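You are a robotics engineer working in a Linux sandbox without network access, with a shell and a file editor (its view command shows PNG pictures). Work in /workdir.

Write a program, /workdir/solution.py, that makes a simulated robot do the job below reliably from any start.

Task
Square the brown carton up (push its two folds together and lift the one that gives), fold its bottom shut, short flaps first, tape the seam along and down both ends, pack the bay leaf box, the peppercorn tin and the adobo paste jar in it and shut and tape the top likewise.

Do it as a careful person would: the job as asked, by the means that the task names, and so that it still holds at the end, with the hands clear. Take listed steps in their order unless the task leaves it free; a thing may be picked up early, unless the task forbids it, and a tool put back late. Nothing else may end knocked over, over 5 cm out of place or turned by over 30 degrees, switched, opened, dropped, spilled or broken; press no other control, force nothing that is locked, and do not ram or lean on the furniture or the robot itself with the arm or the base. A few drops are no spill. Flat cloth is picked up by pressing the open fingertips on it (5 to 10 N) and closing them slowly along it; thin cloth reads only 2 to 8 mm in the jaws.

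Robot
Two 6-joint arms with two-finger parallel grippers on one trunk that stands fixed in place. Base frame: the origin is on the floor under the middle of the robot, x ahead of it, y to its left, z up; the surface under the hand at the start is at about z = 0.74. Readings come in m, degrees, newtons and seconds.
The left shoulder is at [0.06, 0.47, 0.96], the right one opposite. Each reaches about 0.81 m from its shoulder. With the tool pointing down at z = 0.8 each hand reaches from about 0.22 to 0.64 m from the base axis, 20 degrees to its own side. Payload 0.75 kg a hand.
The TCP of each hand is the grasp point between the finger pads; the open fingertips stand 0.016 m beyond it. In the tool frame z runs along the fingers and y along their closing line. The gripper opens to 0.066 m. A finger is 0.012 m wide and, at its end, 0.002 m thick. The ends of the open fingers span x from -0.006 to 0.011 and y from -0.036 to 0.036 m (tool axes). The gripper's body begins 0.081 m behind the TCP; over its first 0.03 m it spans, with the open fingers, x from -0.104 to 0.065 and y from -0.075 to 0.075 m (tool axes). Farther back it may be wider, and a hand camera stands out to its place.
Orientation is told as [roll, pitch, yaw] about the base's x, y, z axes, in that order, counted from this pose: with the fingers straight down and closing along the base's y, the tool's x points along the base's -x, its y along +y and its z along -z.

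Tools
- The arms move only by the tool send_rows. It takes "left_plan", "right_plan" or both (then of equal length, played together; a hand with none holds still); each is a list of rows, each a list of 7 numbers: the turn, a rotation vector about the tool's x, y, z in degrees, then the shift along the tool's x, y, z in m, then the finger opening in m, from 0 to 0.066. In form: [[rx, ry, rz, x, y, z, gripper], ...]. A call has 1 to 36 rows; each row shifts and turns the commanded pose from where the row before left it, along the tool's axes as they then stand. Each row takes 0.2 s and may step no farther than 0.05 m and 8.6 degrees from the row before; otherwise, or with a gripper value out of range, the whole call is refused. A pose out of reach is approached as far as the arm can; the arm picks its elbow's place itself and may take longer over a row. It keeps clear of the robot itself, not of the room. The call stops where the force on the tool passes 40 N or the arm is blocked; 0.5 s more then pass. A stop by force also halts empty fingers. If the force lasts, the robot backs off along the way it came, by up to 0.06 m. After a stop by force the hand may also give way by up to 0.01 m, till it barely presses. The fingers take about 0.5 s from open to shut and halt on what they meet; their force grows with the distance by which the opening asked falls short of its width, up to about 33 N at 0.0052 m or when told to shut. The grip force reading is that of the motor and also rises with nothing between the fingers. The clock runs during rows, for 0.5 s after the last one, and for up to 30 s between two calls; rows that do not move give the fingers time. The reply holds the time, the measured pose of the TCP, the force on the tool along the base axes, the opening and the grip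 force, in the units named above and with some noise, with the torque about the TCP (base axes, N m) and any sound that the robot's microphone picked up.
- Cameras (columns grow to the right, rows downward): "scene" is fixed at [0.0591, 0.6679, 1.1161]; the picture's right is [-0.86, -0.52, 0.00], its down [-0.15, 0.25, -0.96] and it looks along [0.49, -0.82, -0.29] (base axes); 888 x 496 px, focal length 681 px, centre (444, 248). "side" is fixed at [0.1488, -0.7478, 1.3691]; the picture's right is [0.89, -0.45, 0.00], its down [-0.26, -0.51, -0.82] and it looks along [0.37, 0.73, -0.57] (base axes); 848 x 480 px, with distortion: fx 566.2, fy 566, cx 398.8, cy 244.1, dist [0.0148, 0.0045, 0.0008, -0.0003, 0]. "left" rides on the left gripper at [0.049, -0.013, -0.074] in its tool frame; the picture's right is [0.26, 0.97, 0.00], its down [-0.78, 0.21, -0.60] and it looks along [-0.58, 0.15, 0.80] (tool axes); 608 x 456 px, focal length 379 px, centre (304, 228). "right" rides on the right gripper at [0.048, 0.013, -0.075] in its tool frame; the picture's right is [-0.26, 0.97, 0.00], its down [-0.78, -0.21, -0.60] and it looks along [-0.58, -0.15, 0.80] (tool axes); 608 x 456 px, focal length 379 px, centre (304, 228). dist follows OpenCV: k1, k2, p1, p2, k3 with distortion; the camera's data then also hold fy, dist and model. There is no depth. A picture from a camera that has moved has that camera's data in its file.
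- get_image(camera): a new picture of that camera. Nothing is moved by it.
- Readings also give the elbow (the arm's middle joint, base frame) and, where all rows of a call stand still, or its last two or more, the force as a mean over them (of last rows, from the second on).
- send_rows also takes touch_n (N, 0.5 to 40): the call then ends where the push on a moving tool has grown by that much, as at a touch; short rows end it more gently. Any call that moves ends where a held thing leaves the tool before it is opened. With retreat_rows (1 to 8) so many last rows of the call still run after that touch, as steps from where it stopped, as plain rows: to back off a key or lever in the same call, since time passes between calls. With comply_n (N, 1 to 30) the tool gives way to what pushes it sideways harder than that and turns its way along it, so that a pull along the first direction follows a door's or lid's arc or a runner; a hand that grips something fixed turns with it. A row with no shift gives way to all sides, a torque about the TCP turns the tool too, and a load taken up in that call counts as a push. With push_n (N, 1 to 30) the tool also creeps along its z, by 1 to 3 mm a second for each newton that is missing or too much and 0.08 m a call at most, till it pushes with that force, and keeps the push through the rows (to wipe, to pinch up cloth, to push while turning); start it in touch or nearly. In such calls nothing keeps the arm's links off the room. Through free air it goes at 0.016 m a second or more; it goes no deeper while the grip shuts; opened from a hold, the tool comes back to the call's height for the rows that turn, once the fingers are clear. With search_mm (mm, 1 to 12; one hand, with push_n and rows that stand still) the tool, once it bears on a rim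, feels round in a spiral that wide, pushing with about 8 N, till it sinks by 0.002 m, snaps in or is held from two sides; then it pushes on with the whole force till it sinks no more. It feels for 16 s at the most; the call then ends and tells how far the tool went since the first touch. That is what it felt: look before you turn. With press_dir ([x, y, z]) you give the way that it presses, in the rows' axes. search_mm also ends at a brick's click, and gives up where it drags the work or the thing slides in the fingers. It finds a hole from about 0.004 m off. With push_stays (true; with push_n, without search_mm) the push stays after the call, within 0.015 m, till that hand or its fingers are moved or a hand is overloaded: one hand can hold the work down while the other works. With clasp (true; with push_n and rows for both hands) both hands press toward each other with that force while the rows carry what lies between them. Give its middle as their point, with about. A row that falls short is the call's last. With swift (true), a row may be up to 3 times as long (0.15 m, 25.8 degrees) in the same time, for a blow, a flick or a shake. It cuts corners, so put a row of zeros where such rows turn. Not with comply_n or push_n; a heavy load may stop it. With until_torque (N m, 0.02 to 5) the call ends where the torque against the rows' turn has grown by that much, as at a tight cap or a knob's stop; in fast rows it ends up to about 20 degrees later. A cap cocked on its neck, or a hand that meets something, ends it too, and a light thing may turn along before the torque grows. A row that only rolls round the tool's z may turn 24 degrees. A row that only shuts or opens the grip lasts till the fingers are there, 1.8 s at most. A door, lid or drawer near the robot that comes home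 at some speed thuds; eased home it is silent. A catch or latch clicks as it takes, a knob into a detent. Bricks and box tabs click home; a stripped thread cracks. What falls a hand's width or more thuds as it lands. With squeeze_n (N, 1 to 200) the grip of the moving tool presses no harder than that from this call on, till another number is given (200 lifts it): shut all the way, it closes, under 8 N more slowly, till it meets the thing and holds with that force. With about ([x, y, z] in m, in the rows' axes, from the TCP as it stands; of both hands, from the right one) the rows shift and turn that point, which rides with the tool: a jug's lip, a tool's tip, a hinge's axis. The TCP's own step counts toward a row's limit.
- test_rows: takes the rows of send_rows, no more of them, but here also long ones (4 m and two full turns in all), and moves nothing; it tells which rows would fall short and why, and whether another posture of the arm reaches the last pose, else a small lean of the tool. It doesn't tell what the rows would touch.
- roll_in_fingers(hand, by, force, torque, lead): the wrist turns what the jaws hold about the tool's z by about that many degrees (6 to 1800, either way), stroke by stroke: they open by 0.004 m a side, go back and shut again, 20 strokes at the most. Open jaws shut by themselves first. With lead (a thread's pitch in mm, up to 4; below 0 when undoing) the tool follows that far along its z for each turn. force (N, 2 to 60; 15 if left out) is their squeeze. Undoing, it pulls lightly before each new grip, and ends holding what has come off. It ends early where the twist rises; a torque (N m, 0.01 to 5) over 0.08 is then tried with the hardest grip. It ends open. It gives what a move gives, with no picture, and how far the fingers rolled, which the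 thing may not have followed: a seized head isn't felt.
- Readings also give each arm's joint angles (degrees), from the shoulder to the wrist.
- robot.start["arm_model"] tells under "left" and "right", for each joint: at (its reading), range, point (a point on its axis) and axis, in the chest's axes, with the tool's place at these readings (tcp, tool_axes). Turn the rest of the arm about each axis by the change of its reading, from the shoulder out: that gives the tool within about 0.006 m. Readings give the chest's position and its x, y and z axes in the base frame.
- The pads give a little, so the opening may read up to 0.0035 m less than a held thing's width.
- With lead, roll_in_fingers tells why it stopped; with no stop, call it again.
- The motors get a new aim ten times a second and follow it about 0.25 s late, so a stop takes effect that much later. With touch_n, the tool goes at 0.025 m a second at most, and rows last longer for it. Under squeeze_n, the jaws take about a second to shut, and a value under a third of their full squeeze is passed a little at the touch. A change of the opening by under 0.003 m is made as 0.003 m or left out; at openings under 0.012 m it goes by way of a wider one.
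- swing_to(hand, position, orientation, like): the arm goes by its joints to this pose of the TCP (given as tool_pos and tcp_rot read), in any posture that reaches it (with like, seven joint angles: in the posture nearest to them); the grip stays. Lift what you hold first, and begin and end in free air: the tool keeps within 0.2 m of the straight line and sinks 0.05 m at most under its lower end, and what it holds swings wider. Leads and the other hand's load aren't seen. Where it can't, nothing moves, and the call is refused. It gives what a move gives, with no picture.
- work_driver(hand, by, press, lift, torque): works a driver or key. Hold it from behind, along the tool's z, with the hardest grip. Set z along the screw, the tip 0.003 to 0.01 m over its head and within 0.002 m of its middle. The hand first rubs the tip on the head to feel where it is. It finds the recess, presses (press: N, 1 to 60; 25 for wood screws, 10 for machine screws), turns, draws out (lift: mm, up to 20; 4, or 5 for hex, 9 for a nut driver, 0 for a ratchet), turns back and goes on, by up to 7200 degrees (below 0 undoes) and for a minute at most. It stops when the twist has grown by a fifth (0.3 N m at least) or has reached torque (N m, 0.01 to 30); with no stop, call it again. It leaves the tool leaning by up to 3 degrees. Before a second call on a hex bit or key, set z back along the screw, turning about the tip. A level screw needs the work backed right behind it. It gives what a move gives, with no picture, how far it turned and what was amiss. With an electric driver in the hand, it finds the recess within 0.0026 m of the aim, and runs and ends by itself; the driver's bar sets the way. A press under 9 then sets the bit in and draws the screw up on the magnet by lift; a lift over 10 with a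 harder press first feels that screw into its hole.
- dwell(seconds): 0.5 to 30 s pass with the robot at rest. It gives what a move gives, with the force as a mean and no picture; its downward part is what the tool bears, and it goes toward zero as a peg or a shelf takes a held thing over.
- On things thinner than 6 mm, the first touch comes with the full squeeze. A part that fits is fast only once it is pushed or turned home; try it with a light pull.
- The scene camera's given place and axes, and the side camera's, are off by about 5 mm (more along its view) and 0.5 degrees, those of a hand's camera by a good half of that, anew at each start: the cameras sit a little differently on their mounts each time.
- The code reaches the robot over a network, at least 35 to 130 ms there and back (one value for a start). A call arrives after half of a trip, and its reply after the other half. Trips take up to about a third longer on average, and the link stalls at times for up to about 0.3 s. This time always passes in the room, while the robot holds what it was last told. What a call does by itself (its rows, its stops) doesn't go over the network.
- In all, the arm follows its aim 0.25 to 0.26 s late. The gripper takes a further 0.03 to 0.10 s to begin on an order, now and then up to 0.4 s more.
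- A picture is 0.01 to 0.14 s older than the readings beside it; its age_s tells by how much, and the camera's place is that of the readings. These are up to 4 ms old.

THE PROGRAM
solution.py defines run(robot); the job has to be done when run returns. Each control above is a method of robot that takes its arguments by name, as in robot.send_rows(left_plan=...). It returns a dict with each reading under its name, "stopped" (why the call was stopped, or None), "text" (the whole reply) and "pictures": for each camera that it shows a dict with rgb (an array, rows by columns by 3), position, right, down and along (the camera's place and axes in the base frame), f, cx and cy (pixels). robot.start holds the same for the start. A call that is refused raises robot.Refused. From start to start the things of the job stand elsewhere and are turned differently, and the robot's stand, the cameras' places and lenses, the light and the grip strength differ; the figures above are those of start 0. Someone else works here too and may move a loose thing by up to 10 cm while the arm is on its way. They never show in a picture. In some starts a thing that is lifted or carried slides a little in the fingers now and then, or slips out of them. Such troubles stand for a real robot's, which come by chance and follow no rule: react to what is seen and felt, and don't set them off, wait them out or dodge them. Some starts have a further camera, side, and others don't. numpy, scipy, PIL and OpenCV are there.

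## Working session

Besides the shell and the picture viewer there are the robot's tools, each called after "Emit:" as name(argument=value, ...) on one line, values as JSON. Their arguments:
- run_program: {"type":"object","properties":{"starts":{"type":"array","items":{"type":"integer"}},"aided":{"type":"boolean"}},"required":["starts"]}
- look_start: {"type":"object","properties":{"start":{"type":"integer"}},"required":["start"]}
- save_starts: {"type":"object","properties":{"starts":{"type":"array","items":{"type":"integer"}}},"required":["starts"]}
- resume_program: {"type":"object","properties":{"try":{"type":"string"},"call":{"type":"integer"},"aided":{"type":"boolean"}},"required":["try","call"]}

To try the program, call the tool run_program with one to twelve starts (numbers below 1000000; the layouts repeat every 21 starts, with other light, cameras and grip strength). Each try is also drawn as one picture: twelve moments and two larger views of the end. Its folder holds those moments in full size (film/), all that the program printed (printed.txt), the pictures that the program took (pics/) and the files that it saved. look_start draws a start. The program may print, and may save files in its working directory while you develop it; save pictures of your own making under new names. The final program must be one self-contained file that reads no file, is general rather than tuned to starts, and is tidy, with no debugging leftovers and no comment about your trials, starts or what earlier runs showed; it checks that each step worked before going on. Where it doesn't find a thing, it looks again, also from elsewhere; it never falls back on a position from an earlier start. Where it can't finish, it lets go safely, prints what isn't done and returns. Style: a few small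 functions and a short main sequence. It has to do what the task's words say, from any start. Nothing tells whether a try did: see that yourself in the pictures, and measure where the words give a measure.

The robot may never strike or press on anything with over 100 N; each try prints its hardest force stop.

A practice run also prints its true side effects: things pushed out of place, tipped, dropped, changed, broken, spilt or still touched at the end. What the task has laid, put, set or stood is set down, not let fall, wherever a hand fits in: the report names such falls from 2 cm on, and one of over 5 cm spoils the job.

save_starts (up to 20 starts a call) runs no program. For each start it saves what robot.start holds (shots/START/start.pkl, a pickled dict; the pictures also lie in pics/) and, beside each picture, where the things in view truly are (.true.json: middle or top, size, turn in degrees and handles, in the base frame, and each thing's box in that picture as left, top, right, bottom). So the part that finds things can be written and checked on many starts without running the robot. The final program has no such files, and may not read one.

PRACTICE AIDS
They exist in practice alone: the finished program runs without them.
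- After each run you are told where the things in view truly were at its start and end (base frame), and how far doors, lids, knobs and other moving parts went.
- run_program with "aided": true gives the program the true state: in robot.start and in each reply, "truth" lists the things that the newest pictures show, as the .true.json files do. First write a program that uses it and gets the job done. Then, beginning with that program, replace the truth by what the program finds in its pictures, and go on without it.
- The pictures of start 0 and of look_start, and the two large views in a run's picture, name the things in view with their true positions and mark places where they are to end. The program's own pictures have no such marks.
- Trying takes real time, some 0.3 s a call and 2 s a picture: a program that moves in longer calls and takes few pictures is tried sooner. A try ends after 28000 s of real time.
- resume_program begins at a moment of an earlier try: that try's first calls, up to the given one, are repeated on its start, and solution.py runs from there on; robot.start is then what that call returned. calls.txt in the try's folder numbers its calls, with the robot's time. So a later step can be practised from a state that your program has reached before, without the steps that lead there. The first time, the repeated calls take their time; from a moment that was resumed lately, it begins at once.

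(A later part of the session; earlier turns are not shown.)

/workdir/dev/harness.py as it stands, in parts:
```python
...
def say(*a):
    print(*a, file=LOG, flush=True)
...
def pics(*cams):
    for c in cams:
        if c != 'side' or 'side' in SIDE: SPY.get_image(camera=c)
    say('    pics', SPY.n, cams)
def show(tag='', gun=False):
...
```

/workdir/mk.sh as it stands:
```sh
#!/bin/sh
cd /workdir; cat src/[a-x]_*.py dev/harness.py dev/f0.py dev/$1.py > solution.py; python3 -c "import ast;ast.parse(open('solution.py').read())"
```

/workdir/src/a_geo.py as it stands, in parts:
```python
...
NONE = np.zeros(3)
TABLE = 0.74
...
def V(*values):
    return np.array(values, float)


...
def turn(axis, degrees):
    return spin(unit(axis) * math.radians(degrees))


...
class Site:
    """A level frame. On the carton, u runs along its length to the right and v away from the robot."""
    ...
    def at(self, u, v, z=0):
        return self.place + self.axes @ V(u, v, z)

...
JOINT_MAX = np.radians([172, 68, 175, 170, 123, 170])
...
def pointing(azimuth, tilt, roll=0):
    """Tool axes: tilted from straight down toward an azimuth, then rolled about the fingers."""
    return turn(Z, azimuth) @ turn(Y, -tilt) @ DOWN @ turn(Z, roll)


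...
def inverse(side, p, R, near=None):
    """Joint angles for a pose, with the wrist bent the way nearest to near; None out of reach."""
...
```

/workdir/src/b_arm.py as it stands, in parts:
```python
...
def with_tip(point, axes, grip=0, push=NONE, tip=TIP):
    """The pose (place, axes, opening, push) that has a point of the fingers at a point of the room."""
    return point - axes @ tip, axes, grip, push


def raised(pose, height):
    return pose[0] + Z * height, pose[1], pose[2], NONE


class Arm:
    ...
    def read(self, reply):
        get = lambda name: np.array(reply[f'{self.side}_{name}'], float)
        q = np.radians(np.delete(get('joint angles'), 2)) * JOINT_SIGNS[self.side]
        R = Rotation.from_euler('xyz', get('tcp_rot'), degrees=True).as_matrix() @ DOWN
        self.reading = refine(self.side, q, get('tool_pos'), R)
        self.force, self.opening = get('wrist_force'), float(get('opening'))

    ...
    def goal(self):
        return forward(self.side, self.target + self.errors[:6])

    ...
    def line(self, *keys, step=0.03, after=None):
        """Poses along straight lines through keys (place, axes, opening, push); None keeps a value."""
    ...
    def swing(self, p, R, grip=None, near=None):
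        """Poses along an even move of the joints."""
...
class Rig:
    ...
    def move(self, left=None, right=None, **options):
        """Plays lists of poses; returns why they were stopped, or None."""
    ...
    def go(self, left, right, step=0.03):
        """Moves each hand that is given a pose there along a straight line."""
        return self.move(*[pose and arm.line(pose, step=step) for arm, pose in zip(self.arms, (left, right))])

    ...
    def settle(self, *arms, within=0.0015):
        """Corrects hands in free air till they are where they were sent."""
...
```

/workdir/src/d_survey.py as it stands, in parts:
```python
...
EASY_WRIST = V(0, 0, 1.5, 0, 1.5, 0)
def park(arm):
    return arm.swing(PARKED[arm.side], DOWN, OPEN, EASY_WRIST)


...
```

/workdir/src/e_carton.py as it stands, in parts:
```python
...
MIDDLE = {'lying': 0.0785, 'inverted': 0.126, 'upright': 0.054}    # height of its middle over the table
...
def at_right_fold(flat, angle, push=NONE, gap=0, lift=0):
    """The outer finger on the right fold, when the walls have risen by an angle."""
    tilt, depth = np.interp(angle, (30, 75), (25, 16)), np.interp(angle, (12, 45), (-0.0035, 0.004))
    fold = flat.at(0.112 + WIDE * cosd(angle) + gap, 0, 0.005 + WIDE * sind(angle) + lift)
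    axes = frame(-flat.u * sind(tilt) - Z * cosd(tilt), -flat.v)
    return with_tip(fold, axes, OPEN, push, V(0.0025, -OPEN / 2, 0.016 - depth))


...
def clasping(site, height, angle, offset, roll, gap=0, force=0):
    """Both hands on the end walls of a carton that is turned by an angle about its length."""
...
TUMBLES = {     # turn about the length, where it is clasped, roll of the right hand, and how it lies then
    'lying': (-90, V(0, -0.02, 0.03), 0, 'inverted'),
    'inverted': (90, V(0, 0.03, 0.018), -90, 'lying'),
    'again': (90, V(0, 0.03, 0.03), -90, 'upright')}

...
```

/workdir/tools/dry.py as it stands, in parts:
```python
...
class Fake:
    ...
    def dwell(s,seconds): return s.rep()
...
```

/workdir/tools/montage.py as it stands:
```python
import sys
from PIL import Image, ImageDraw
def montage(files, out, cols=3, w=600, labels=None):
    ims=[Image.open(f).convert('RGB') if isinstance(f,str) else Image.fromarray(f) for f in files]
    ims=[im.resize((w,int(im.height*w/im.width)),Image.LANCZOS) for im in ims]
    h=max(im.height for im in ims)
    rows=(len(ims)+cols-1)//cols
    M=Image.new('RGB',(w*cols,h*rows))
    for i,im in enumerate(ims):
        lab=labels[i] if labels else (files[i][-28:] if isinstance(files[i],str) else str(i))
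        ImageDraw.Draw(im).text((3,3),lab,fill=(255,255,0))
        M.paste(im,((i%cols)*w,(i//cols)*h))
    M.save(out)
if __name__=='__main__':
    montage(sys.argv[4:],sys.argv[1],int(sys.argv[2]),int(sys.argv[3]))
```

```bash
cd /workdir && cat > /tmp/t.py <<'E'
exec(open('/workdir/tools/lib.py').read())
JOINT_MIN=JOINT_MIN*0-9; JOINT_MAX=JOINT_MAX*0+9
for c,yaw in (((0.41,-0.18),-98),((0.35,-0.18),-98),((0.41,-0.18),-88),((0.40,-0.11),-95),((0.33,-0.11),-80)):
  s=Site(V(*c,TABLE),yaw); print(c,yaw)
  for how,lie in (('lying','lying'),('inverted','inverted'),('again','lying')):
    angle,offset,roll,after=TUMBLES[how]; out=[]
    for h,a,g in ((MIDDLE[lie],0,0.02),(0.17,angle/2,0),(MIDDLE[after],angle,0.025)):
        p,R,_,_=clasping(s,h,a,offset,roll,g)[1]; q=inverse('right',p,R,V(0,0,1.5,1.5,30,0)); out.append(np.degrees(q).round()[1:])
    print('  ',how,*out)
E
python3 /tmp/t.py
```

```text
(0.41, -0.18) -98
   lying [  33.  133.   86.   81. -165.] [ 22. 122.  81.  87. -99.] [ 40. 112.  79.  96. -63.]
   inverted [ 40. 112.  80.  95. -63.] [ 22. 122.  81.  87. -99.] [  33.  133.   85.   81. -165.]
   again [ 46. 110.  79.  95. -67.] [ 20. 124.  81.  88. -98.] [  37.  134.   85.   81. -171.]
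(0.35, -0.18) -98
   lying [  30.  145.   85.   80. -175.] [  15.  136.   81.   87. -105.] [ 35. 126.  77.  95. -72.]
   inverted [ 36. 126.  77.  94. -72.] [  15.  135.   81.   87. -105.] [  30.  145.   83.   81. -175.]
   again [ 43. 124.  77.  93. -77.] [  12.  137.   81.   87. -104.] [ 37. 145.  84.  80. 178.]
(0.41, -0.18) -88
   lying [  37.  120.   76.   85. -157.] [ 28. 109.  75.  94. -93.] [ 46.  97.  74. 102. -55.]
   inverted [ 46.  97.  75. 101. -55.] [ 29. 108.  75.  94. -93.] [  37.  119.   75.   86. -157.]
   again [ 52.  95.  74. 100. -58.] [ 27. 110.  75.  94. -93.] [  40.  121.   75.   85. -161.]
(0.4, -0.11) -95
   lying [  33.  132.   96.   78. -165.] [ 22. 121.  88.  82. -97.] [ 40. 112.  86.  92. -62.]
   inverted [ 41. 112.  87.  92. -62.] [ 23. 121.  88.  82. -97.] [  33.  132.   94.   78. -165.]
   again [ 47. 109.  87.  91. -66.] [ 20. 122.  88.  82. -97.] [  38.  133.   96.   79. -170.]
(0.33, -0.11) -80
   lying [  34.  128.   80.   83. -162.] [ 24. 117.  78.  91. -97.] [ 42. 106.  76.  98. -60.]
   inverted [ 42. 106.  77.  98. -60.] [ 25. 117.  78.  91. -97.] [  34.  127.   79.   83. -162.]
   again [ 48. 104.  76.  97. -63.] [ 22. 119.  78.  91. -96.] [  38.  128.   80.   82. -167.]
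```

```bash
cd /workdir && sed -i "s/V(0, -0.02, 0.03), 0, 'inverted'/V(0, -0.02, 0.03), -24, 'inverted'/; s/V(0, 0.03, 0.018), -90,/V(0, 0.03, 0.018), -114,/; s/V(0, 0.03, 0.03), -90,/V(0, 0.03, 0.03), -114,/" src/e_carton.py && cat > tools/dryf.sh <<'E'
#!/bin/sh
# dry run; only the tight moves
cd /workdir; python3 tools/dry.py ${1:-10} v | cut -c1-130 | awk '{ if ($0 ~ / wx /) { split($0,a," "); if (a[5]>0.58 || a[7]<0.15 || a[15]<20 || a[17]>11) print } else print }' | head -${2:-40}
E
chmod +x tools/dryf.sh; ./mk.sh e20 && tools/dryf.sh
```

```text
75 729 r span 0.582 wx 0.42 wz 1.19 79>54 0>-0 89>92 41>52 min|j5| 89 jump 8
10 CHECKPOINT t_down2 338 613.6000000000003
```

Emit:
resume_program(try="008_start10", call=29, aided=true)

```text
start 10: the program ran to its end; ended at 167 s after 54 calls; force stops 0; side effects: none; picture: runs/049_start10/film.png
truly, at the start (base frame, m): brown carton middle [0.423, -0.038, 0.742], turned -91.0 degrees; bay leaf box middle [0.579, 0.196, 0.762], turned -166.0 degrees; brown carton inside top [0.379, -0.037, 0.818], turned -91.0 degrees; peppercorn tin middle [0.565, 0.275, 0.764], turned -170.0 degrees; adobo paste jar middle [0.55, 0.353, 0.764], turned -170.0 degrees; pink tray middle [0.565, 0.275, 0.747], turned -170.0 degrees; brown carton left bottom flap middle [0.339, -0.001, 0.748], turned to 0.0 degrees (shut 90.0, open 0.0); brown carton front bottom flap middle [0.335, -0.036, 0.742], turned to 0.0 degrees (shut 90.0, open 0.0); brown carton left wall middle [0.424, -0.003, 0.748], turned to 2.0 degrees (shut 90.0, open 0.0); brown carton back bottom flap middle [0.332, -0.186, 0.751], turned to 0.0 degrees (shut 90.0, open 0.0); brown carton right bottom flap middle [0.335, -0.221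, 0.744], turned to -0.0 degrees (shut 90.0, open 0.0); brown carton back wall middle [0.421, -0.188, 0.751], turned to 178.0 degrees (shut 90.0, open 0.0); brown carton left top flap middle [0.509, -0.004, 0.748], turned to 0.0 degrees (shut 90.0, open 0.0); brown carton right wall middle [0.42, -0.223, 0.744], turned to 2.0 degrees (shut 90.0, open 0.0); brown carton front top flap middle [0.512, -0.039, 0.742], turned to 0.0 degrees (shut 90.0, open 0.0); brown carton back top flap middle [0.51, -0.189, 0.751], turned to 0.0 degrees (shut 90.0, open 0.0)
truly, at the end (base frame, m): brown carton middle [0.437, -0.021, 0.742], turned -97.0 degrees; bay leaf box middle [0.579, 0.196, 0.762], turned -166.0 degrees; brown carton inside top [0.393, -0.015, 0.818], turned -97.0 degrees; peppercorn tin middle [0.565, 0.275, 0.764], turned -170.0 degrees; adobo paste jar middle [0.55, 0.353, 0.764], turned -170.0 degrees; brown carton back wall middle [0.43, -0.086, 0.88], turned to 116.2 degrees (shut 90.0, open 0.0); brown carton back top flap middle [0.518, -0.097, 0.88], turned to 0.1 degrees (shut 90.0, open 0.0); brown carton back bottom flap middle [0.341, -0.076, 0.88], turned to 0.0 degrees (shut 90.0, open 0.0); brown carton right wall middle [0.42, -0.164, 0.81], turned to 63.9 degrees (shut 90.0, open 0.0); brown carton right top flap middle [0.505, -0.174, 0.81], turned to -0.0 degrees (shut 90.0, open 0.0); brown carton right bottom flap middle [0.336, -0.154, 0.81], turned to -0.0 degrees (shut 90.0, open 0.0); brown carton left wall middle [0.447, 0.057, 0.812], turned to 63.9 degrees (shut 90.0, open 0.0); brown carton left top flap middle [0.531, 0.047, 0.812], turned to -0.0 degrees (shut 90.0, open 0.0); brown carton left bottom flap middle [0.362, 0.067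, 0.812], turned to -0.0 degrees (shut 90.0, open 0.0); brown carton front top flap middle [0.526, -0.031, 0.742], turned to 0.1 degrees (shut 90.0, open 0.0); brown carton front bottom flap middle [0.349, -0.01, 0.742], turned to 0.0 degrees (shut 90.0, open 0.0)
truly, parts that move: brown carton left bottom flap turns from 90 (shut) to 0 (open) degrees: 0 at the start, 0 to 0 on the way, -0 at the end; brown carton front bottom flap turns from 90 (shut) to 0 (open) degrees: 0 at the start, 0 to 0 on the way, 0 at the end; brown carton left wall turns from 90 (shut) to 0 (open) degrees: 2 at the start, 2 to 135 on the way, 63.9 at the end; brown carton back bottom flap turns from 90 (shut) to 0 (open) degrees: 0 at the start, 0 to 0 on the way, 0 at the end; brown carton right bottom flap turns from 90 (shut) to 0 (open) degrees: -0 at the start, -0 to -0 on the way, -0 at the end; brown carton back wall turns from 90 (shut) to 0 (open) degrees: 178 at the start, 45 to 178 on the way, 116.2 at the end; brown carton left top flap turns from 90 (shut) to 0 (open) degrees: 0 at the start, 0 to 0 on the way, -0 at the end; brown carton right wall turns from 90 (shut) to 0 (open) degrees: 2 at the start, 2 to 135 on the way, 63.9 at the end
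^^^^^^^
  File "solution.py", line 233, in row
    q = self.solve(p, R) - self.errors[:6]
        ~~~~~~~~~~^^^^^^
  File "solution.py", line 219, in solve
    raise Trouble(f'the {self.side} hand cannot reach {np.round(p, 3)}')
<run_path>.Trouble: the right hand cannot reach [ 0.443 -0.074  1.031]
```

```bash
cd /workdir && ./lg start 170
```

```text
runs/049_start10
[34] pressed t=71 l:e0/-0/-3 F-1/1/2 o66 r:e1/-2/4 F-5/-6/30 o66 w 2.0 b 0/-0/0/0 t 0/-0/0/0 423/-38/742 -91/0
[35] slid t=74 l:e0/-0/-3 F-1/1/2 o66 r:e1/6/4 F8/11/13 o66 w 2.0 b 0/-0/0/0 t 0/-0/0/0 399/-103/742 -94/0
[ 0.398 -0.105  0.74 ] -94.0
CHECKPOINT slid 39
[46] in t=92 l:e-4/-3/2 F-0/14/3 r:e1/6/-1 F-10/-14/6 o66 w 2.0 b 0/-0/0/0 t 0/-0/0/0 398/-100/743 -94/0
[47] arc t=95 l:e-6/-4/2 F-3/11/6 r:e-1/0/-2 F-2/-8/-6 o66 w 29.8 b 0/-0/0/0 t 0/-0/0/0 395/-102/743 -94/0
[48] arc t=100 l:e0/1/3 F5/1/-3 r:e3/0/5 F-5/-8/10 o66 w 83.8 b 0/-0/0/0 t 0/-0/0/0 401/-96/745 -94/2
[49] press t=101 l:e0/1/3 F2/1/-2 r:e3/1/6 F-6/-6/26 o66 w 84.4 b 0/-0/0/0 t 0/-0/0/0 401/-96/745 -94/2
[51] over t=107 l:e-3/0/-2 F6/-4/-3 r:e6/-1/14 F-11/-14/21 o66 w 135.0 b 0/-0/0/0 t 0/-0/0/0 405/-97/742 -94/0
[53] free t=113 l:e-3/1/-1 F6/-3/-3 r:e-2/1/-1 F1/0/-6 o66 w 78.8 b 0/-0/0/0 t 0/-0/0/0 398/-101/742 -94/0
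[56] seen t=116 l:e-0/2/2 F1/-2/-5 o66 r:e1/3/0 F7/2/2 o66 w 78.8 b 0/-0/0/0 t 0/-0/0/0 398/-101/742 -94/0
      box [ 0.3965 -0.1155] -94.4 off [19. -1.] -0.4
CHECKPOINT sq 57
[60] beside t=123 l:e1/-0/-1 F-6/4/4 r:e1/1/0 F-4/-0/4 o54 w 78.8 b 0/-0/0/0 t 0/-0/0/0 398/-101/742 -94/0
[62] clasp t=126 l:e3/-1/-1 F-3/14/4 r:e1/-2/-1 F-8/-9/6 o54 w 79.5 b 0/-0/0/0 t 0/-0/0/0 399/-98/742 -94/0
[63] turned t=132 l:e-33/-23/1 F-11/9/1 r:e-5/13/1 F-7/-0/4 o54 w 69.9 b -0/-0/-0/0 t -0/-0/0/0 408/-61/742 -100/0
[64] down t=134 l:e-33/-25/5 F-0/2/5 r:e-6/13/0 F-8/-0/6 o54 w 69.5 b -0/-0/-0/0 t -0/-0/0/0 408/-61/742 -100/0
[67] free t=138 l:e-1/1/-6 F5/-4/-5 r:e-1/-3/1 F5/-1/-6 o54 w 63.9 b -0/-0/0/0 t -0/-0/0/0 437/-21/742 -97/0
[70] seen t=142 l:e-1/1/-3 F7/-12/2 o66 r:e2/-2/-2 F8/-1/2 o66 w 63.9 b -0/-0/0/0 t -0/-0/0/0 437/-21/742 -97/0
      box [ 0.4335 -0.0535] -97.0 off [-129.    6.] 1.0
CHECKPOINT inv 71
[76] ready t=150 l:e1/0/1 F3/-1/-6 r:e-1/-2/-2 F-10/-9/-4 o30 w 63.9 b -0/-0/0/0 t -0/-0/0/0 437/-21/742 -97/0
[77] short t=154 l:e-8/-10/-3 F-5/4/2 r:e-7/6/-7 F-12/-12/-4 o30 w 63.9 b -0/-0/0/0 t -0/-0/0/0 437/-21/742 -97/0
[78] short t=158 l:e-0/-3/-4 F1/1/2 r:e-2/1/-9 F1/-0/4 o30 w 63.9 b -0/-0/0/0 t -0/-0/0/0 437/-21/742 -97/0
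[80] left off t=162 l:e1/-0/-0 F10/-3/-2 r:e-2/1/-10 F-1/-1/2 o30 w 63.9 b -0/-0/0/0 t -0/-0/0/0 437/-21/742 -97/0
[81] deep t=164 l:e0/-0/0 F8/-3/-3 r:e-1/-2/-9 F3/4/3 o30 w 63.9 b -0/-0/0/0 t -0/-0/0/0 437/-21/742 -97/0
[83] back t=167 l:e0/0/0 F7/-3/-2 r:e-0/-1/-3 F-15/-15/-8 o30 w 63.9 b -0/-0/0/0 t -0/-0/0/0 437/-21/742 -97/0
Traceback (most recent call last):
  File "solution.py", line 954, in run
    try: main(rig, rig.left, rig.right, **(ck['state'] if ck else {}))
         ~~~~^^^^^^^^^^^^^^^^^^^^^^^^^^^^^^^^^^^^^^^^^^^^^^^^^^^^^^^^^
  File "solution.py", line 1025, in main
    stages(rig, [('slid', st_slide), ('sq', st_square), ('inv', st_turn), *face('b_', 0.177), ('side', st_turn2), ('upright', st_turn3), *face('t_', 0.105)], state)
    ~~~~~~^^^^^^^^^^^^^^^^^^^^^^^^^^^^^^^^^^^^^^^^^^^^^^^^^^^^^^^^^^^^^^^^^^^^^^^^^^^^^^^^^^^^^^^^^^^^^^^^^^^^^^^^^^^^^^^^^^^^^^^^^^^^^^^^^^^^^^^^^^^^^^^^^^^^^^^^^^
  File "solution.py", line 998, in stages
    f(S); checkpoint(name, **{k: ('site', v.place, v.yaw) if isinstance(v, Site) else v for k, v in S.__dict__.items()})
    ~^^^
  File "solution.py", line 1014, in short
    def short(S): fold_short_flaps(rig, rim(S)); S.box = see_box(rig, S.box, h - 0.05)
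                  ~~~~~~~~~~~~~~~~^^^^^^^^^^^^^
  File "solution.py", line 729, in fold_short_flaps
    rig.move(right=right.line(raised(start, 0.04), start, step=0.02))
    ~~~~~~~~^^^^^^^^^^^^^^^^^^^^^^^^^^^^^^^^^^^^^^^^^^^^^^^^^^^^^^^^^
  File "solution.py", line 285, in move
    plans = {arm.side + '_plan': [arm.row(*path[min(i, len(path) - 1)]) for i in rows]
                                  ~~~~~~~^^^^^^^^^^^^^^^^^^^^^^^^^^^^^^
  File "solution.py", line 233, in row
    q = self.solve(p, R) - self.errors[:6]
        ~~~~~~~~~~^^^^^^
  File "solution.py", line 219, in solve
    raise Trouble(f'the {self.side} hand cannot reach {np.round(p, 3)}')
<run_path>.Trouble: the right hand cannot reach [ 0.443 -0.074  1.031]
```

View /workdir/runs/049_start10/film.png

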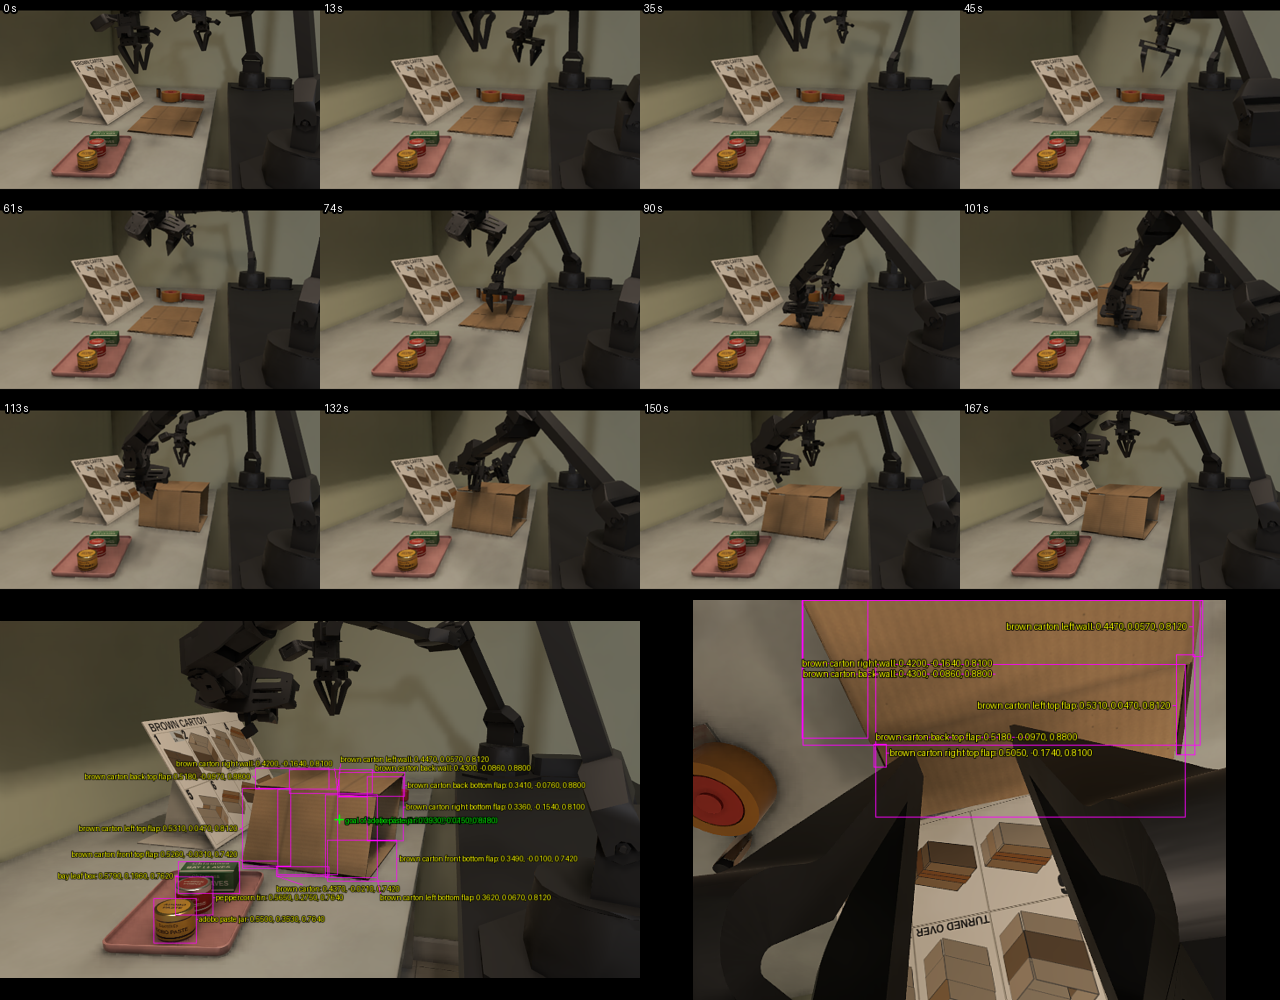

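```bash
cd /workdir && cat > dev/e21.py <<'E'
RESUME = ('049_start10', 'sq')
def main(rig, L, R, **state):
    box = Site(*state['box'][1:]); flat = Site(*state['flat'][1:])
    angle, offset, roll, after = TUMBLES['lying']
    c = lambda h, gap, F=0: clasping(box, 0.0785 + h, 0, offset, roll, gap, F)
    rig.move(*[arm.swing(*raised(pose, 0.1)[:3], near) for arm, pose, near in zip(rig.arms, c(0, 0.06), (EASY_WRIST, V(0, 0, 1.5, 1.5, 1.5, 0)))])
    rig.go(*c(0, 0.02)); rig.settle(L, R); rig.go(*c(0, 0), 0.007); rig.go(*c(0, 0, 10)); show('clasp')
    for h in (0.004, 0.008, 0.014, 0.02, 0.03):
        rig.go(*c(h, 0, 10), 0.007); show(f'lift {h}'); say('     ', SPY.truth['left wall']['centre'], SPY.truth['right wall']['centre'])
    pics('side', 'left', 'right')
    rig.go(*c(0, 0, 10), 0.007); rig.go(*c(0, 0)); rig.go(*c(0, 0.03)); rig.go(*[raised(p, 0.12) for p in c(0, 0.06)]); show('free')
    flat = Site(V(*SPY.truth['brown carton']['centre'][:2], TABLE), SPY.truth['brown carton']['yaw']); w = SPY.truth['left wall']['now']
    pressing = lambda angle: at_right_fold(flat, angle, lift=-0.004, push=(-Z * np.interp(angle, (85, 95, 105, 120), (10, 7, 4, 2.5)) - flat.u * np.interp(angle, (85, 105), (2, 0))))
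    rig.move(right=R.swing(*at_right_fold(flat, w, gap=0.01, lift=0.06)[:3], EASY_WRIST)); rig.go(None, at_right_fold(flat, w), 0.01); rig.go(None, pressing(w))
    for hold in (5, 10, 20):
        rig.move(right=[pressing(a) for a in np.arange(w, 139, 3)]); show('over'); SPY.dwell(seconds=hold)
        rig.move(right=[at_right_fold(flat, a, lift=0.002) for a in range(135, 84, -3)]); rig.go(None, at_right_fold(flat, 88, lift=0.012), 0.004); show(f'rest {hold}')
        flat = Site(V(*SPY.truth['brown carton']['centre'][:2], TABLE), SPY.truth['brown carton']['yaw']); w = SPY.truth['left wall']['now']; rig.go(None, pressing(w))
E
./mk.sh e21 && tools/dryf.sh
```

```text
10 [90] rest 20 t=54 l:e0/0/0 F-1/-1/-0 o0 r:e0/0/0 F0/-0/-1 o66 w 78.8 b 0/-0/0/0 t 0/-0/0/0 398/-101/742 -94/0 55.40000000000001
```

Emit:
resume_program(try="049_start10", call=57, aided=true)

```text
start 10: the program ran to its end; ended at 183 s after 30 calls; force stops 0; side effects: parcel back is still touched; picture: runs/050_start10/film.png
truly, at the start (base frame, m): brown carton middle [0.423, -0.038, 0.742], turned -91.0 degrees; bay leaf box middle [0.579, 0.196, 0.762], turned -166.0 degrees; brown carton inside top [0.379, -0.037, 0.818], turned -91.0 degrees; peppercorn tin middle [0.565, 0.275, 0.764], turned -170.0 degrees; adobo paste jar middle [0.55, 0.353, 0.764], turned -170.0 degrees; pink tray middle [0.565, 0.275, 0.747], turned -170.0 degrees; brown carton left bottom flap middle [0.339, -0.001, 0.748], turned to 0.0 degrees (shut 90.0, open 0.0); brown carton front bottom flap middle [0.335, -0.036, 0.742], turned to 0.0 degrees (shut 90.0, open 0.0); brown carton left wall middle [0.424, -0.003, 0.748], turned to 2.0 degrees (shut 90.0, open 0.0); brown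 carton back bottom flap middle [0.332, -0.186, 0.751], turned to 0.0 degrees (shut 90.0, open 0.0); brown carton right bottom flap middle [0.335, -0.221, 0.744], turned to -0.0 degrees (shut 90.0, open 0.0); brown carton back wall middle [0.421, -0.188, 0.751], turned to 178.0 degrees (shut 90.0, open 0.0); brown carton left top flap middle [0.509, -0.004, 0.748], turned to 0.0 degrees (shut 90.0, open 0.0); brown carton right wall middle [0.42, -0.223, 0.744], turned to 2.0 degrees (shut 90.0, open 0.0); brown carton front top flap middle [0.512, -0.039, 0.742], turned to 0.0 degrees (shut 90.0, open 0.0); brown carton back top flap middle [0.51, -0.189, 0.751], turned to 0.0 degrees (shut 90.0, open 0.0)
truly, at the end (base frame, m): brown carton middle [0.441, 0.024, 0.742], turned -100.0 degrees; bay leaf box middle [0.58, 0.2, 0.762], turned -166.0 degrees; peppercorn tin middle [0.566, 0.279, 0.764], turned -170.0 degrees; adobo paste jar middle [0.552, 0.358, 0.764], turned -170.0 degrees; brown carton right wall middle [0.423, -0.076, 0.818], turned to 98.2 degrees (shut 90.0, open 0.0); brown carton back bottom flap middle [0.358, 0.061, 0.894], turned to 0.0 degrees (shut 90.0, open 0.0); brown carton back wall middle [0.445, 0.045, 0.894], turned to 81.8 degrees (shut 90.0, open 0.0); brown carton right bottom flap middle [0.34, -0.061, 0.818], turned to -0.0 degrees (shut 90.0, open 0.0); brown carton right top flap middle [0.507, -0.091, 0.818], turned to -0.0 degrees (shut 90.0, open 0.0); brown carton back top flap middle [0.532, 0.029, 0.894], turned to 0.0 degrees (shut 90.0, open 0.0); brown carton left bottom flap middle [0.379, 0.16, 0.818], turned to -0.0 degrees (shut 90.0, open 0.0); brown carton left wall middle [0.463, 0.144, 0.818], turned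 to 98.2 degrees (shut 90.0, open 0.0); brown carton front bottom flap middle [0.354, 0.04, 0.742], turned to 0.0 degrees (shut 90.0, open 0.0); brown carton front top flap middle [0.529, 0.008, 0.742], turned to 0.0 degrees (shut 90.0, open 0.0); brown carton left top flap middle [0.547, 0.129, 0.818], turned to -0.0 degrees (shut 90.0, open 0.0); leaflet middle [0.744, -0.195, 0.873], turned -92.0 degrees
truly, parts that move: brown carton left bottom flap turns from 90 (shut) to 0 (open) degrees: 0 at the start, 0 to 0 on the way, -0 at the end; brown carton front bottom flap turns from 90 (shut) to 0 (open) degrees: 0 at the start, 0 to 0 on the way, 0 at the end; brown carton left wall turns from 90 (shut) to 0 (open) degrees: 2 at the start, 2 to 135 on the way, 98.2 at the end; brown carton back bottom flap turns from 90 (shut) to 0 (open) degrees: 0 at the start, 0 to 0 on the way, 0 at the end; brown carton right bottom flap turns from 90 (shut) to 0 (open) degrees: -0 at the start, -0 to -0 on the way, -0 at the end; brown carton back wall turns from 90 (shut) to 0 (open) degrees: 178 at the start, 45 to 178 on the way, 81.8 at the end; brown carton left top flap turns from 90 (shut) to 0 (open) degrees: 0 at the start, 0 to 0 on the way, -0 at the end; brown carton right wall turns from 90 (shut) to 0 (open) degrees: 2 at the start, 2 to 135 on the way, 98.2 at the end
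^^^^^^^^^^
  File "solution.py", line 233, in row
    q = self.solve(p, R) - self.errors[:6]
        ~~~~~~~~~~^^^^^^
  File "solution.py", line 219, in solve
    raise Trouble(f'the {self.side} hand cannot reach {np.round(p, 3)}')
<run_path>.Trouble: the right hand cannot reach [0.447 0.045 0.869]
```

```bash
cd /workdir && ./lg start 170
```

```text
runs/050_start10
[62] clasp t=126 l:e3/-1/-0 F-4/15/4 r:e-2/-0/-1 F-4/-11/3 o54 w 79.8 b 0/0/0/0 t 0/-0/0/0 407/-101/742 -98/0
[63] lift 0.004 t=126 l:e3/-1/-2 F5/5/-6 r:e-0/0/0 F3/-7/-7 o54 w 80.4 b 0/0/0/0 t 0/-0/0/0 408/-105/744 -98/1
      [0.422, -0.005, 0.818] [0.391, -0.226, 0.822]
[64] lift 0.008 t=127 l:e3/-1/3 F3/6/-6 r:e-0/1/0 F6/-7/-9 o54 w 79.8 b 0/0/0/0 t 0/-0/0/0 408/-105/746 -98/2
      [0.422, -0.004, 0.818] [0.391, -0.226, 0.826]
[65] lift 0.014 t=128 l:e1/-3/3 F6/2/-6 r:e-1/1/0 F5/-6/-9 o54 w 77.4 b 0/0/0/0 t 0/-0/0/0 407/-104/749 -98/4
      [0.421, -0.005, 0.818] [0.39, -0.226, 0.832]
[66] lift 0.02 t=129 l:e-1/-5/5 F8/1/-6 r:e-3/1/-1 F5/-6/-9 o54 w 74.8 b 0/0/0/0 t 0/-0/0/0 406/-102/752 -99/5
      [0.421, -0.005, 0.818] [0.388, -0.225, 0.837]
[67] lift 0.03 t=130 l:e-9/-11/6 F8/-4/-5 r:e-8/5/-0 F6/-3/-9 o54 w 59.1 b 0/0/0/0 t 0/-0/0/0 408/-78/760 -100/10
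      [0.423, 0.004, 0.814] [0.385, -0.213, 0.85]
    pics 70 ('side', 'left', 'right')
[74] free t=135 l:e-2/1/-2 F0/-1/-6 r:e-2/-1/-0 F-2/1/-6 o54 w 49.2 b 0/-0/0/0 t 0/-0/0/0 427/-7/742 -100/0
[78] over t=150 l:e-1/1/3 F2/-2/-3 r:e-0/-5/-6 F-13/-16/5 o66 w 135.0 b -0/-0/0/0 t -0/-0/0/0 434/2/742 -100/0
[81] rest 5 t=161 l:e-1/1/4 F2/-2/-3 r:e-1/-4/-5 F1/1/-7 o66 w 91.0 b -0/-0/0/0 t -0/-0/0/0 435/10/742 -100/0
[83] over t=166 l:e-1/1/5 F2/-1/-3 r:e2/-6/-5 F-14/-17/5 o66 w 135.0 b -0/-0/0/0 t -0/-0/0/0 441/17/742 -99/0
[86] rest 10 t=182 l:e-1/1/6 F1/-0/-1 r:e-1/-4/-4 F1/1/-4 o66 w 92.5 b -0/-0/0/0 t -0/-0/0/0 441/24/742 -100/0
Traceback (most recent call last):
  File "solution.py", line 954, in run
    try: main(rig, rig.left, rig.right, **(ck['state'] if ck else {}))
         ~~~~^^^^^^^^^^^^^^^^^^^^^^^^^^^^^^^^^^^^^^^^^^^^^^^^^^^^^^^^^
  File "solution.py", line 1016, in main
    rig.move(right=[pressing(a) for a in np.arange(w, 139, 3)]); show('over'); SPY.dwell(seconds=hold)
    ~~~~~~~~^^^^^^^^^^^^^^^^^^^^^^^^^^^^^^^^^^^^^^^^^^^^^^^^^^^
  File "solution.py", line 285, in move
    plans = {arm.side + '_plan': [arm.row(*path[min(i, len(path) - 1)]) for i in rows]
                                  ~~~~~~~^^^^^^^^^^^^^^^^^^^^^^^^^^^^^^
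  File "solution.py", line 233, in row
    q = self.solve(p, R) - self.errors[:6]
        ~~~~~~~~~~^^^^^^
  File "solution.py", line 219, in solve
    raise Trouble(f'the {self.side} hand cannot reach {np.round(p, 3)}')
<run_path>.Trouble: the right hand cannot reach [0.447 0.045 0.869]
```

```bash
cd /workdir && ./last 3 3 520; ls runs/050_start10/pics | tail -4
```

```text
090_left.json
090_left.png
091_right.json
091_right.png
```

View /workdir/view/a.png

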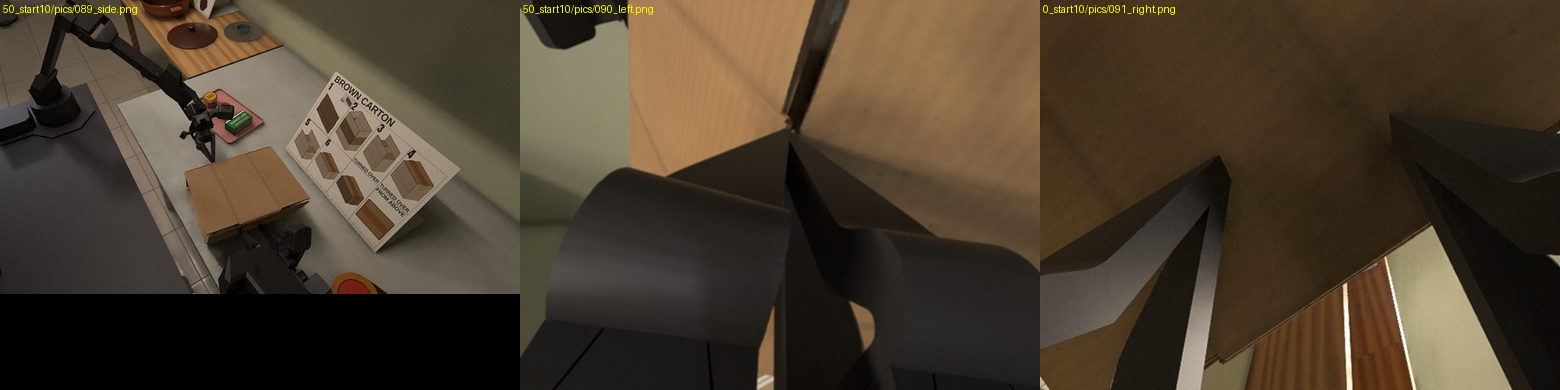

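```bash
cd /workdir && grep -l "tilt" runs/0[12]*/log.txt | head; cat > dev/e22.py <<'E'
RESUME = ('049_start10', 'slid')
def main(rig, L, R, **state):
    flat = Site(*state['flat'][1:]); way = 1
    now = lambda: V(*SPY.truth['brown carton']['centre'][:2], TABLE)
    for tx, ty in ((0, 0), (0, 5), (0, 10), (0, 16), (0, 24), (0, 35), (8, 0), (16, 0), (30, 0), (-8, 0), (-16, 0), (-30, 0), (8, 10)):
        A = pointing(80, 0) @ turn(Y, tx) @ turn(X, ty); p0 = now(); c = p0 + flat.u * 0.075 + Z * 0.01
        tip = V(0.0025 - 0.0045 * np.sign(A[2, 0] if tx else 0), 0, 0.016)
        k = lambda d, z, F=NONE: with_tip(c + flat.u * d * way + Z * z, A, 0, F, tip)
        rig.move(right=R.line(k(0, 0.02), k(0, 0.005)) + R.line(k(0, 0), k(0, 0, -8 * Z), k(0.02, 0, -8 * Z + 2 * flat.u * way), step=0.005, after=[k(0, 0.005)]))
        say('tilt', tx, ty, 'x low' if A[2, 0] < 0 else 'x high', 'moved %.0f' % (1000 * (now() - p0) @ flat.u * way), 'hand %.0f' % (1000 * (R.at[0] - k(0, 0)[0]) @ flat.u * way), R.force)
        rig.go(None, k(0.02, 0.02)); way = -way
E
./mk.sh e22 && tools/dryf.sh
```

```text
45 1009 r span 0.425 wx 0.33 wz 0.96 107>102 -13>-23 39>38 -27>-13 min|j5| 35 jump 12
49 1009 r span 0.397 wx 0.27 wz 0.93 114>109 -40>-61 33>37 3>28 min|j5| 33 jump 13
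51 1009 r span 0.464 wx 0.29 wz 0.96 110>96 -58>-6 39>54 24>-35 min|j5| 39 jump 13
61 1009 r span 0.382 wx 0.38 wz 0.94 111>114 21>59 33>25 -63>-99 min|j5| 25 jump 13
63 1009 r span 0.442 wx 0.36 wz 0.96 114>102 54>-18 27>46 -93>-23 min|j5| 26 jump 16
10 tilt 8 10 x high moved 0 hand 20 [ 0.  -0.3 -0.6] 53.000000000000014
```

Emit:
resume_program(try="049_start10", call=39, aided=true)

```text
start 10: the program ran to its end; ended at 134 s after 26 calls; force stops 0; side effects: none; picture: runs/051_start10/film.png
truly, at the start (base frame, m): brown carton middle [0.423, -0.038, 0.742], turned -91.0 degrees; bay leaf box middle [0.579, 0.196, 0.762], turned -166.0 degrees; brown carton inside top [0.379, -0.037, 0.818], turned -91.0 degrees; peppercorn tin middle [0.565, 0.275, 0.764], turned -170.0 degrees; adobo paste jar middle [0.55, 0.353, 0.764], turned -170.0 degrees; pink tray middle [0.565, 0.275, 0.747], turned -170.0 degrees; brown carton left bottom flap middle [0.339, -0.001, 0.748], turned to 0.0 degrees (shut 90.0, open 0.0); brown carton front bottom flap middle [0.335, -0.036, 0.742], turned to 0.0 degrees (shut 90.0, open 0.0); brown carton left wall middle [0.424, -0.003, 0.748], turned to 2.0 degrees (shut 90.0, open 0.0); brown carton back bottom flap middle [0.332, -0.186, 0.751], turned to 0.0 degrees (shut 90.0, open 0.0); brown carton right bottom flap middle [0.335, -0.221, 0.744], turned to -0.0 degrees (shut 90.0, open 0.0); brown carton back wall middle [0.421, -0.188, 0.751], turned to 178.0 degrees (shut 90.0, open 0.0); brown carton left top flap middle [0.509, -0.004, 0.748], turned to 0.0 degrees (shut 90.0, open 0.0); brown carton right wall middle [0.42, -0.223, 0.744], turned to 2.0 degrees (shut 90.0, open 0.0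); brown carton front top flap middle [0.512, -0.039, 0.742], turned to 0.0 degrees (shut 90.0, open 0.0); brown carton back top flap middle [0.51, -0.189, 0.751], turned to 0.0 degrees (shut 90.0, open 0.0)
truly, at the end (base frame, m): brown carton middle [0.391, -0.144, 0.742], turned -93.0 degrees; bay leaf box middle [0.579, 0.196, 0.762], turned -166.0 degrees; brown carton inside top [0.347, -0.142, 0.818], turned -93.0 degrees; peppercorn tin middle [0.565, 0.275, 0.764], turned -170.0 degrees; adobo paste jar middle [0.55, 0.353, 0.764], turned -170.0 degrees; brown carton back wall middle [0.385, -0.294, 0.751], turned to 178.0 degrees (shut 90.0, open 0.0); brown carton right wall middle [0.383, -0.329, 0.744], turned to 2.0 degrees (shut 90.0, open 0.0); brown carton back bottom flap middle [0.296, -0.29, 0.751], turned to 0.0 degrees (shut 90.0, open 0.0); brown carton back top flap middle [0.474, -0.298, 0.751], turned to 0.0 degrees (shut 90.0, open 0.0); brown carton left wall middle [0.393, -0.109, 0.748], turned to 2.0 degrees (shut 90.0, open 0.0); brown carton front bottom flap middle [0.303, -0.14, 0.742], turned to 0.0 degrees (shut 90.0, open 0.0); brown carton front top flap middle [0.48, -0.148, 0.742], turned to 0.0 degrees (shut 90.0, open 0.0); brown carton right bottom flap middle [0.298, -0.325, 0.744], turned to -0.0 degrees (shut 90.0, open 0.0); brown carton right top flap middle [0.468, -0.333, 0.744], turned to 0.0 degrees (shut 90.0, open 0.0); brown carton left bottom flap middle [0.308, -0.105, 0.748], turned to 0.0 degrees (shut 90.0, open 0.0); brown carton left top flap middle [0.478, -0.113, 0.748], turned to 0.0 degrees (shut 90.0, open 0.0)
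truly, parts that move: brown carton left bottom flap turns from 90 (shut) to 0 (open) degrees: 0 at the start, 0 to 0 on the way, 0 at the end; brown carton front bottom flap turns from 90 (shut) to 0 (open) degrees: 0 at the start, 0 to 0 on the way, 0 at the end; brown carton left wall turns from 90 (shut) to 0 (open) degrees: 2 at the start, 2 to 2 on the way, 2 at the end; brown carton back bottom flap turns from 90 (shut) to 0 (open) degrees: 0 at the start, 0 to 0 on the way, 0 at the end; brown carton right bottom flap turns from 90 (shut) to 0 (open) degrees: -0 at the start, -0 to -0 on the way, -0 at the end; brown carton back wall turns from 90 (shut) to 0 (open) degrees: 178 at the start, 178 to 178 on the way, 178 at the end; brown carton left top flap turns from 90 (shut) to 0 (open) degrees: 0 at the start, 0 to 0 on the way, 0 at the end; brown carton right wall turns from 90 (shut) to 0 (open) degrees: 2 at the start, 2 to 2 on the way, 2 at the end
```

```bash
cd /workdir && ./lg start 170
```

```text
runs/051_start10
tilt 0 0 x high moved 15 hand 13 [4.6 7.2 5.1]
tilt 0 5 x high moved 11 hand 13 [ -6.8 -11.   20.1]
tilt 0 10 x high moved 13 hand 15 [ 6.2 10.2  5.8]
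tilt 0 16 x high moved 12 hand 14 [ -6.6 -12.1  20.5]
tilt 0 24 x high moved 14 hand 15 [5.  9.6 5.1]
tilt 0 35 x high moved 11 hand 14 [ -6.  -12.9  20.9]
tilt 8 0 x high moved 13 hand 14 [ 8.1 10.9  7. ]
tilt 16 0 x high moved 12 hand 11 [ -8.1 -12.8  21.7]
tilt 30 0 x high moved 15 hand 16 [ 8.3 12.1  6.3]
tilt -8 0 x low moved 12 hand 12 [ -7.7 -11.9  21. ]
tilt -16 0 x low moved 15 hand 16 [7.6 8.4 7. ]
tilt -30 0 x low moved 18 hand 15 [-10.7 -11.8  25.4]
tilt 8 10 x high moved 15 hand 15 [ 6.  10.7  6.2]
```

```bash
cd /workdir && cat > dev/e22.py <<'E'
RESUME = ('049_start10', 'slid')
def main(rig, L, R, **state):
    flat = Site(*state['flat'][1:]); way = -1
    now = lambda: V(*SPY.truth['brown carton']['centre'][:2], TABLE)
    for arm, u, tests in ((R, 0.075, ((90, 0), (90, 11), (90, 22))), (R, -0.03, ((0, 11), (90, 11))), (L, -0.09, ((0, 22), (90, 22), (90, 22), (0, 22), (90, 30)))):
      if arm is L: rig.move(right=park(R))
      for roll, t in tests:
        A = pointing(80 if arm is R else -95, t, roll if arm is R else -roll); p0 = now(); c = p0 + flat.u * u + Z * 0.01
        k = lambda d, z, F=NONE: with_tip(c + flat.u * d * way + Z * z, A, 0, F)
        rig.move(**{arm.side: arm.swing(*k(0, 0.04)[:3], EASY_WRIST)})
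        rig.move(**{arm.side: arm.line(k(0, 0.005), k(0, 0), k(0, 0, -8 * Z), step=0.01)}); a0 = arm.at[0]; p0 = now()
        rig.move(**{arm.side: arm.line(k(0.02, 0, -8 * Z + 2 * flat.u * way), step=0.005)})
        say(arm.side, u, 'roll', roll, 'tilt', t, 'way', way, 'moved %.0f' % (1000 * (now() - p0) @ flat.u * way), 'hand %.0f' % (1000 * (arm.at[0] - a0) @ flat.u * way), (arm.at[0] - arm.goal[0]) * 1000)
        rig.move(**{arm.side: arm.line(k(0.02, 0.04))}); way = -way
E
./mk.sh e22 && tools/dryf.sh
```

```text
10 left -0.09 roll 90 tilt 30 way 1 moved 0 hand 20 [0. 0. 0.] 75.49999999999999
```

Emit:
resume_program(try="049_start10", call=39, aided=true)

```text
start 10: the program ran to its end; ended at 158 s after 41 calls; force stops 0; side effects: none; picture: runs/052_start10/film.png
truly, at the start (base frame, m): brown carton middle [0.423, -0.038, 0.742], turned -91.0 degrees; bay leaf box middle [0.579, 0.196, 0.762], turned -166.0 degrees; brown carton inside top [0.379, -0.037, 0.818], turned -91.0 degrees; peppercorn tin middle [0.565, 0.275, 0.764], turned -170.0 degrees; adobo paste jar middle [0.55, 0.353, 0.764], turned -170.0 degrees; pink tray middle [0.565, 0.275, 0.747], turned -170.0 degrees; brown carton left bottom flap middle [0.339, -0.001, 0.748], turned to 0.0 degrees (shut 90.0, open 0.0); brown carton front bottom flap middle [0.335, -0.036, 0.742], turned to 0.0 degrees (shut 90.0, open 0.0); brown carton left wall middle [0.424, -0.003, 0.748], turned to 2.0 degrees (shut 90.0, open 0.0); brown carton back bottom flap middle [0.332, -0.186, 0.751], turned to 0.0 degrees (shut 90.0, open 0.0); brown carton right bottom flap middle [0.335, -0.221, 0.744], turned to -0.0 degrees (shut 90.0, open 0.0); brown carton back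 wall middle [0.421, -0.188, 0.751], turned to 178.0 degrees (shut 90.0, open 0.0); brown carton left top flap middle [0.509, -0.004, 0.748], turned to 0.0 degrees (shut 90.0, open 0.0); brown carton right wall middle [0.42, -0.223, 0.744], turned to 2.0 degrees (shut 90.0, open 0.0); brown carton front top flap middle [0.512, -0.039, 0.742], turned to 0.0 degrees (shut 90.0, open 0.0); brown carton back top flap middle [0.51, -0.189, 0.751], turned to 0.0 degrees (shut 90.0, open 0.0)
truly, at the end (base frame, m): brown carton middle [0.413, -0.108, 0.742], turned -90.0 degrees; bay leaf box middle [0.579, 0.196, 0.762], turned -166.0 degrees; brown carton inside top [0.368, -0.108, 0.818], turned -90.0 degrees; peppercorn tin middle [0.565, 0.275, 0.764], turned -170.0 degrees; adobo paste jar middle [0.55, 0.353, 0.764], turned -170.0 degrees; brown carton left wall middle [0.412, -0.072, 0.748], turned to 2.0 degrees (shut 90.0, open 0.0); brown carton left top flap middle [0.497, -0.072, 0.748], turned to 0.0 degrees (shut 90.0, open 0.0); brown carton left bottom flap middle [0.327, -0.073, 0.748], turned to 0.0 degrees (shut 90.0, open 0.0); brown carton front top flap middle [0.502, -0.107, 0.742], turned to 0.0 degrees (shut 90.0, open 0.0); brown carton front bottom flap middle [0.324, -0.108, 0.742], turned to 0.0 degrees (shut 90.0, open 0.0); brown carton back wall middle [0.414, -0.257, 0.751], turned to 178.0 degrees (shut 90.0, open 0.0); brown carton back top flap middle [0.503, -0.257, 0.751], turned to 0.0 degrees (shut 90.0, open 0.0); brown carton back bottom flap middle [0.325, -0.258, 0.751], turned to 0.0 degrees (shut 90.0, open 0.0); brown carton right wall middle [0.414, -0.293, 0.744], turned to 2.0 degrees (shut 90.0, open 0.0); brown carton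 right top flap middle [0.499, -0.292, 0.744], turned to -0.0 degrees (shut 90.0, open 0.0); pink tray middle [0.565, 0.275, 0.747], turned -170.0 degrees
truly, parts that move: brown carton left bottom flap turns from 90 (shut) to 0 (open) degrees: 0 at the start, 0 to 0 on the way, 0 at the end; brown carton front bottom flap turns from 90 (shut) to 0 (open) degrees: 0 at the start, 0 to 0 on the way, 0 at the end; brown carton left wall turns from 90 (shut) to 0 (open) degrees: 2 at the start, 2 to 2.1 on the way, 2 at the end; brown carton back bottom flap turns from 90 (shut) to 0 (open) degrees: 0 at the start, 0 to 0 on the way, 0 at the end; brown carton right bottom flap turns from 90 (shut) to 0 (open) degrees: -0 at the start, -0 to -0 on the way, -0 at the end; brown carton back wall turns from 90 (shut) to 0 (open) degrees: 178 at the start, 178 to 178 on the way, 178 at the end; brown carton left top flap turns from 90 (shut) to 0 (open) degrees: 0 at the start, 0 to 0 on the way, 0 at the end; brown carton right wall turns from 90 (shut) to 0 (open) degrees: 2 at the start, 2 to 2 on the way, 2 at the end
```

```bash
cd /workdir && ./lg start 170
```

```text
runs/052_start10
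right 0.075 roll 90 tilt 0 way -1 moved 14 hand 15 [ 5.8317 -5.4647  2.4158]
right 0.075 roll 90 tilt 11 way 1 moved 14 hand 15 [0.7594 5.1844 2.4252]
right 0.075 roll 90 tilt 22 way -1 moved 15 hand 15 [ 7.3491 -5.4754  2.7402]
right -0.03 roll 0 tilt 11 way 1 moved 17 hand 17 [-1.5641  5.3139  1.4062]
right -0.03 roll 90 tilt 11 way -1 moved 15 hand 16 [ 5.8299 -5.1206  0.1956]
left -0.09 roll 0 tilt 22 way 1 moved 14 hand 14 [ 6.6034  4.0519 -0.2021]
left -0.09 roll 90 tilt 22 way -1 moved 15 hand 16 [-4.0312 -4.3134 -1.9086]
left -0.09 roll 90 tilt 22 way 1 moved 16 hand 15 [ 6.2288  4.6964 -2.2449]
left -0.09 roll 0 tilt 22 way -1 moved 16 hand 17 [-4.8649 -5.1432  0.2881]
left -0.09 roll 90 tilt 30 way 1 moved 17 hand 17 [ 6.4085  5.0603 -2.1281]
```

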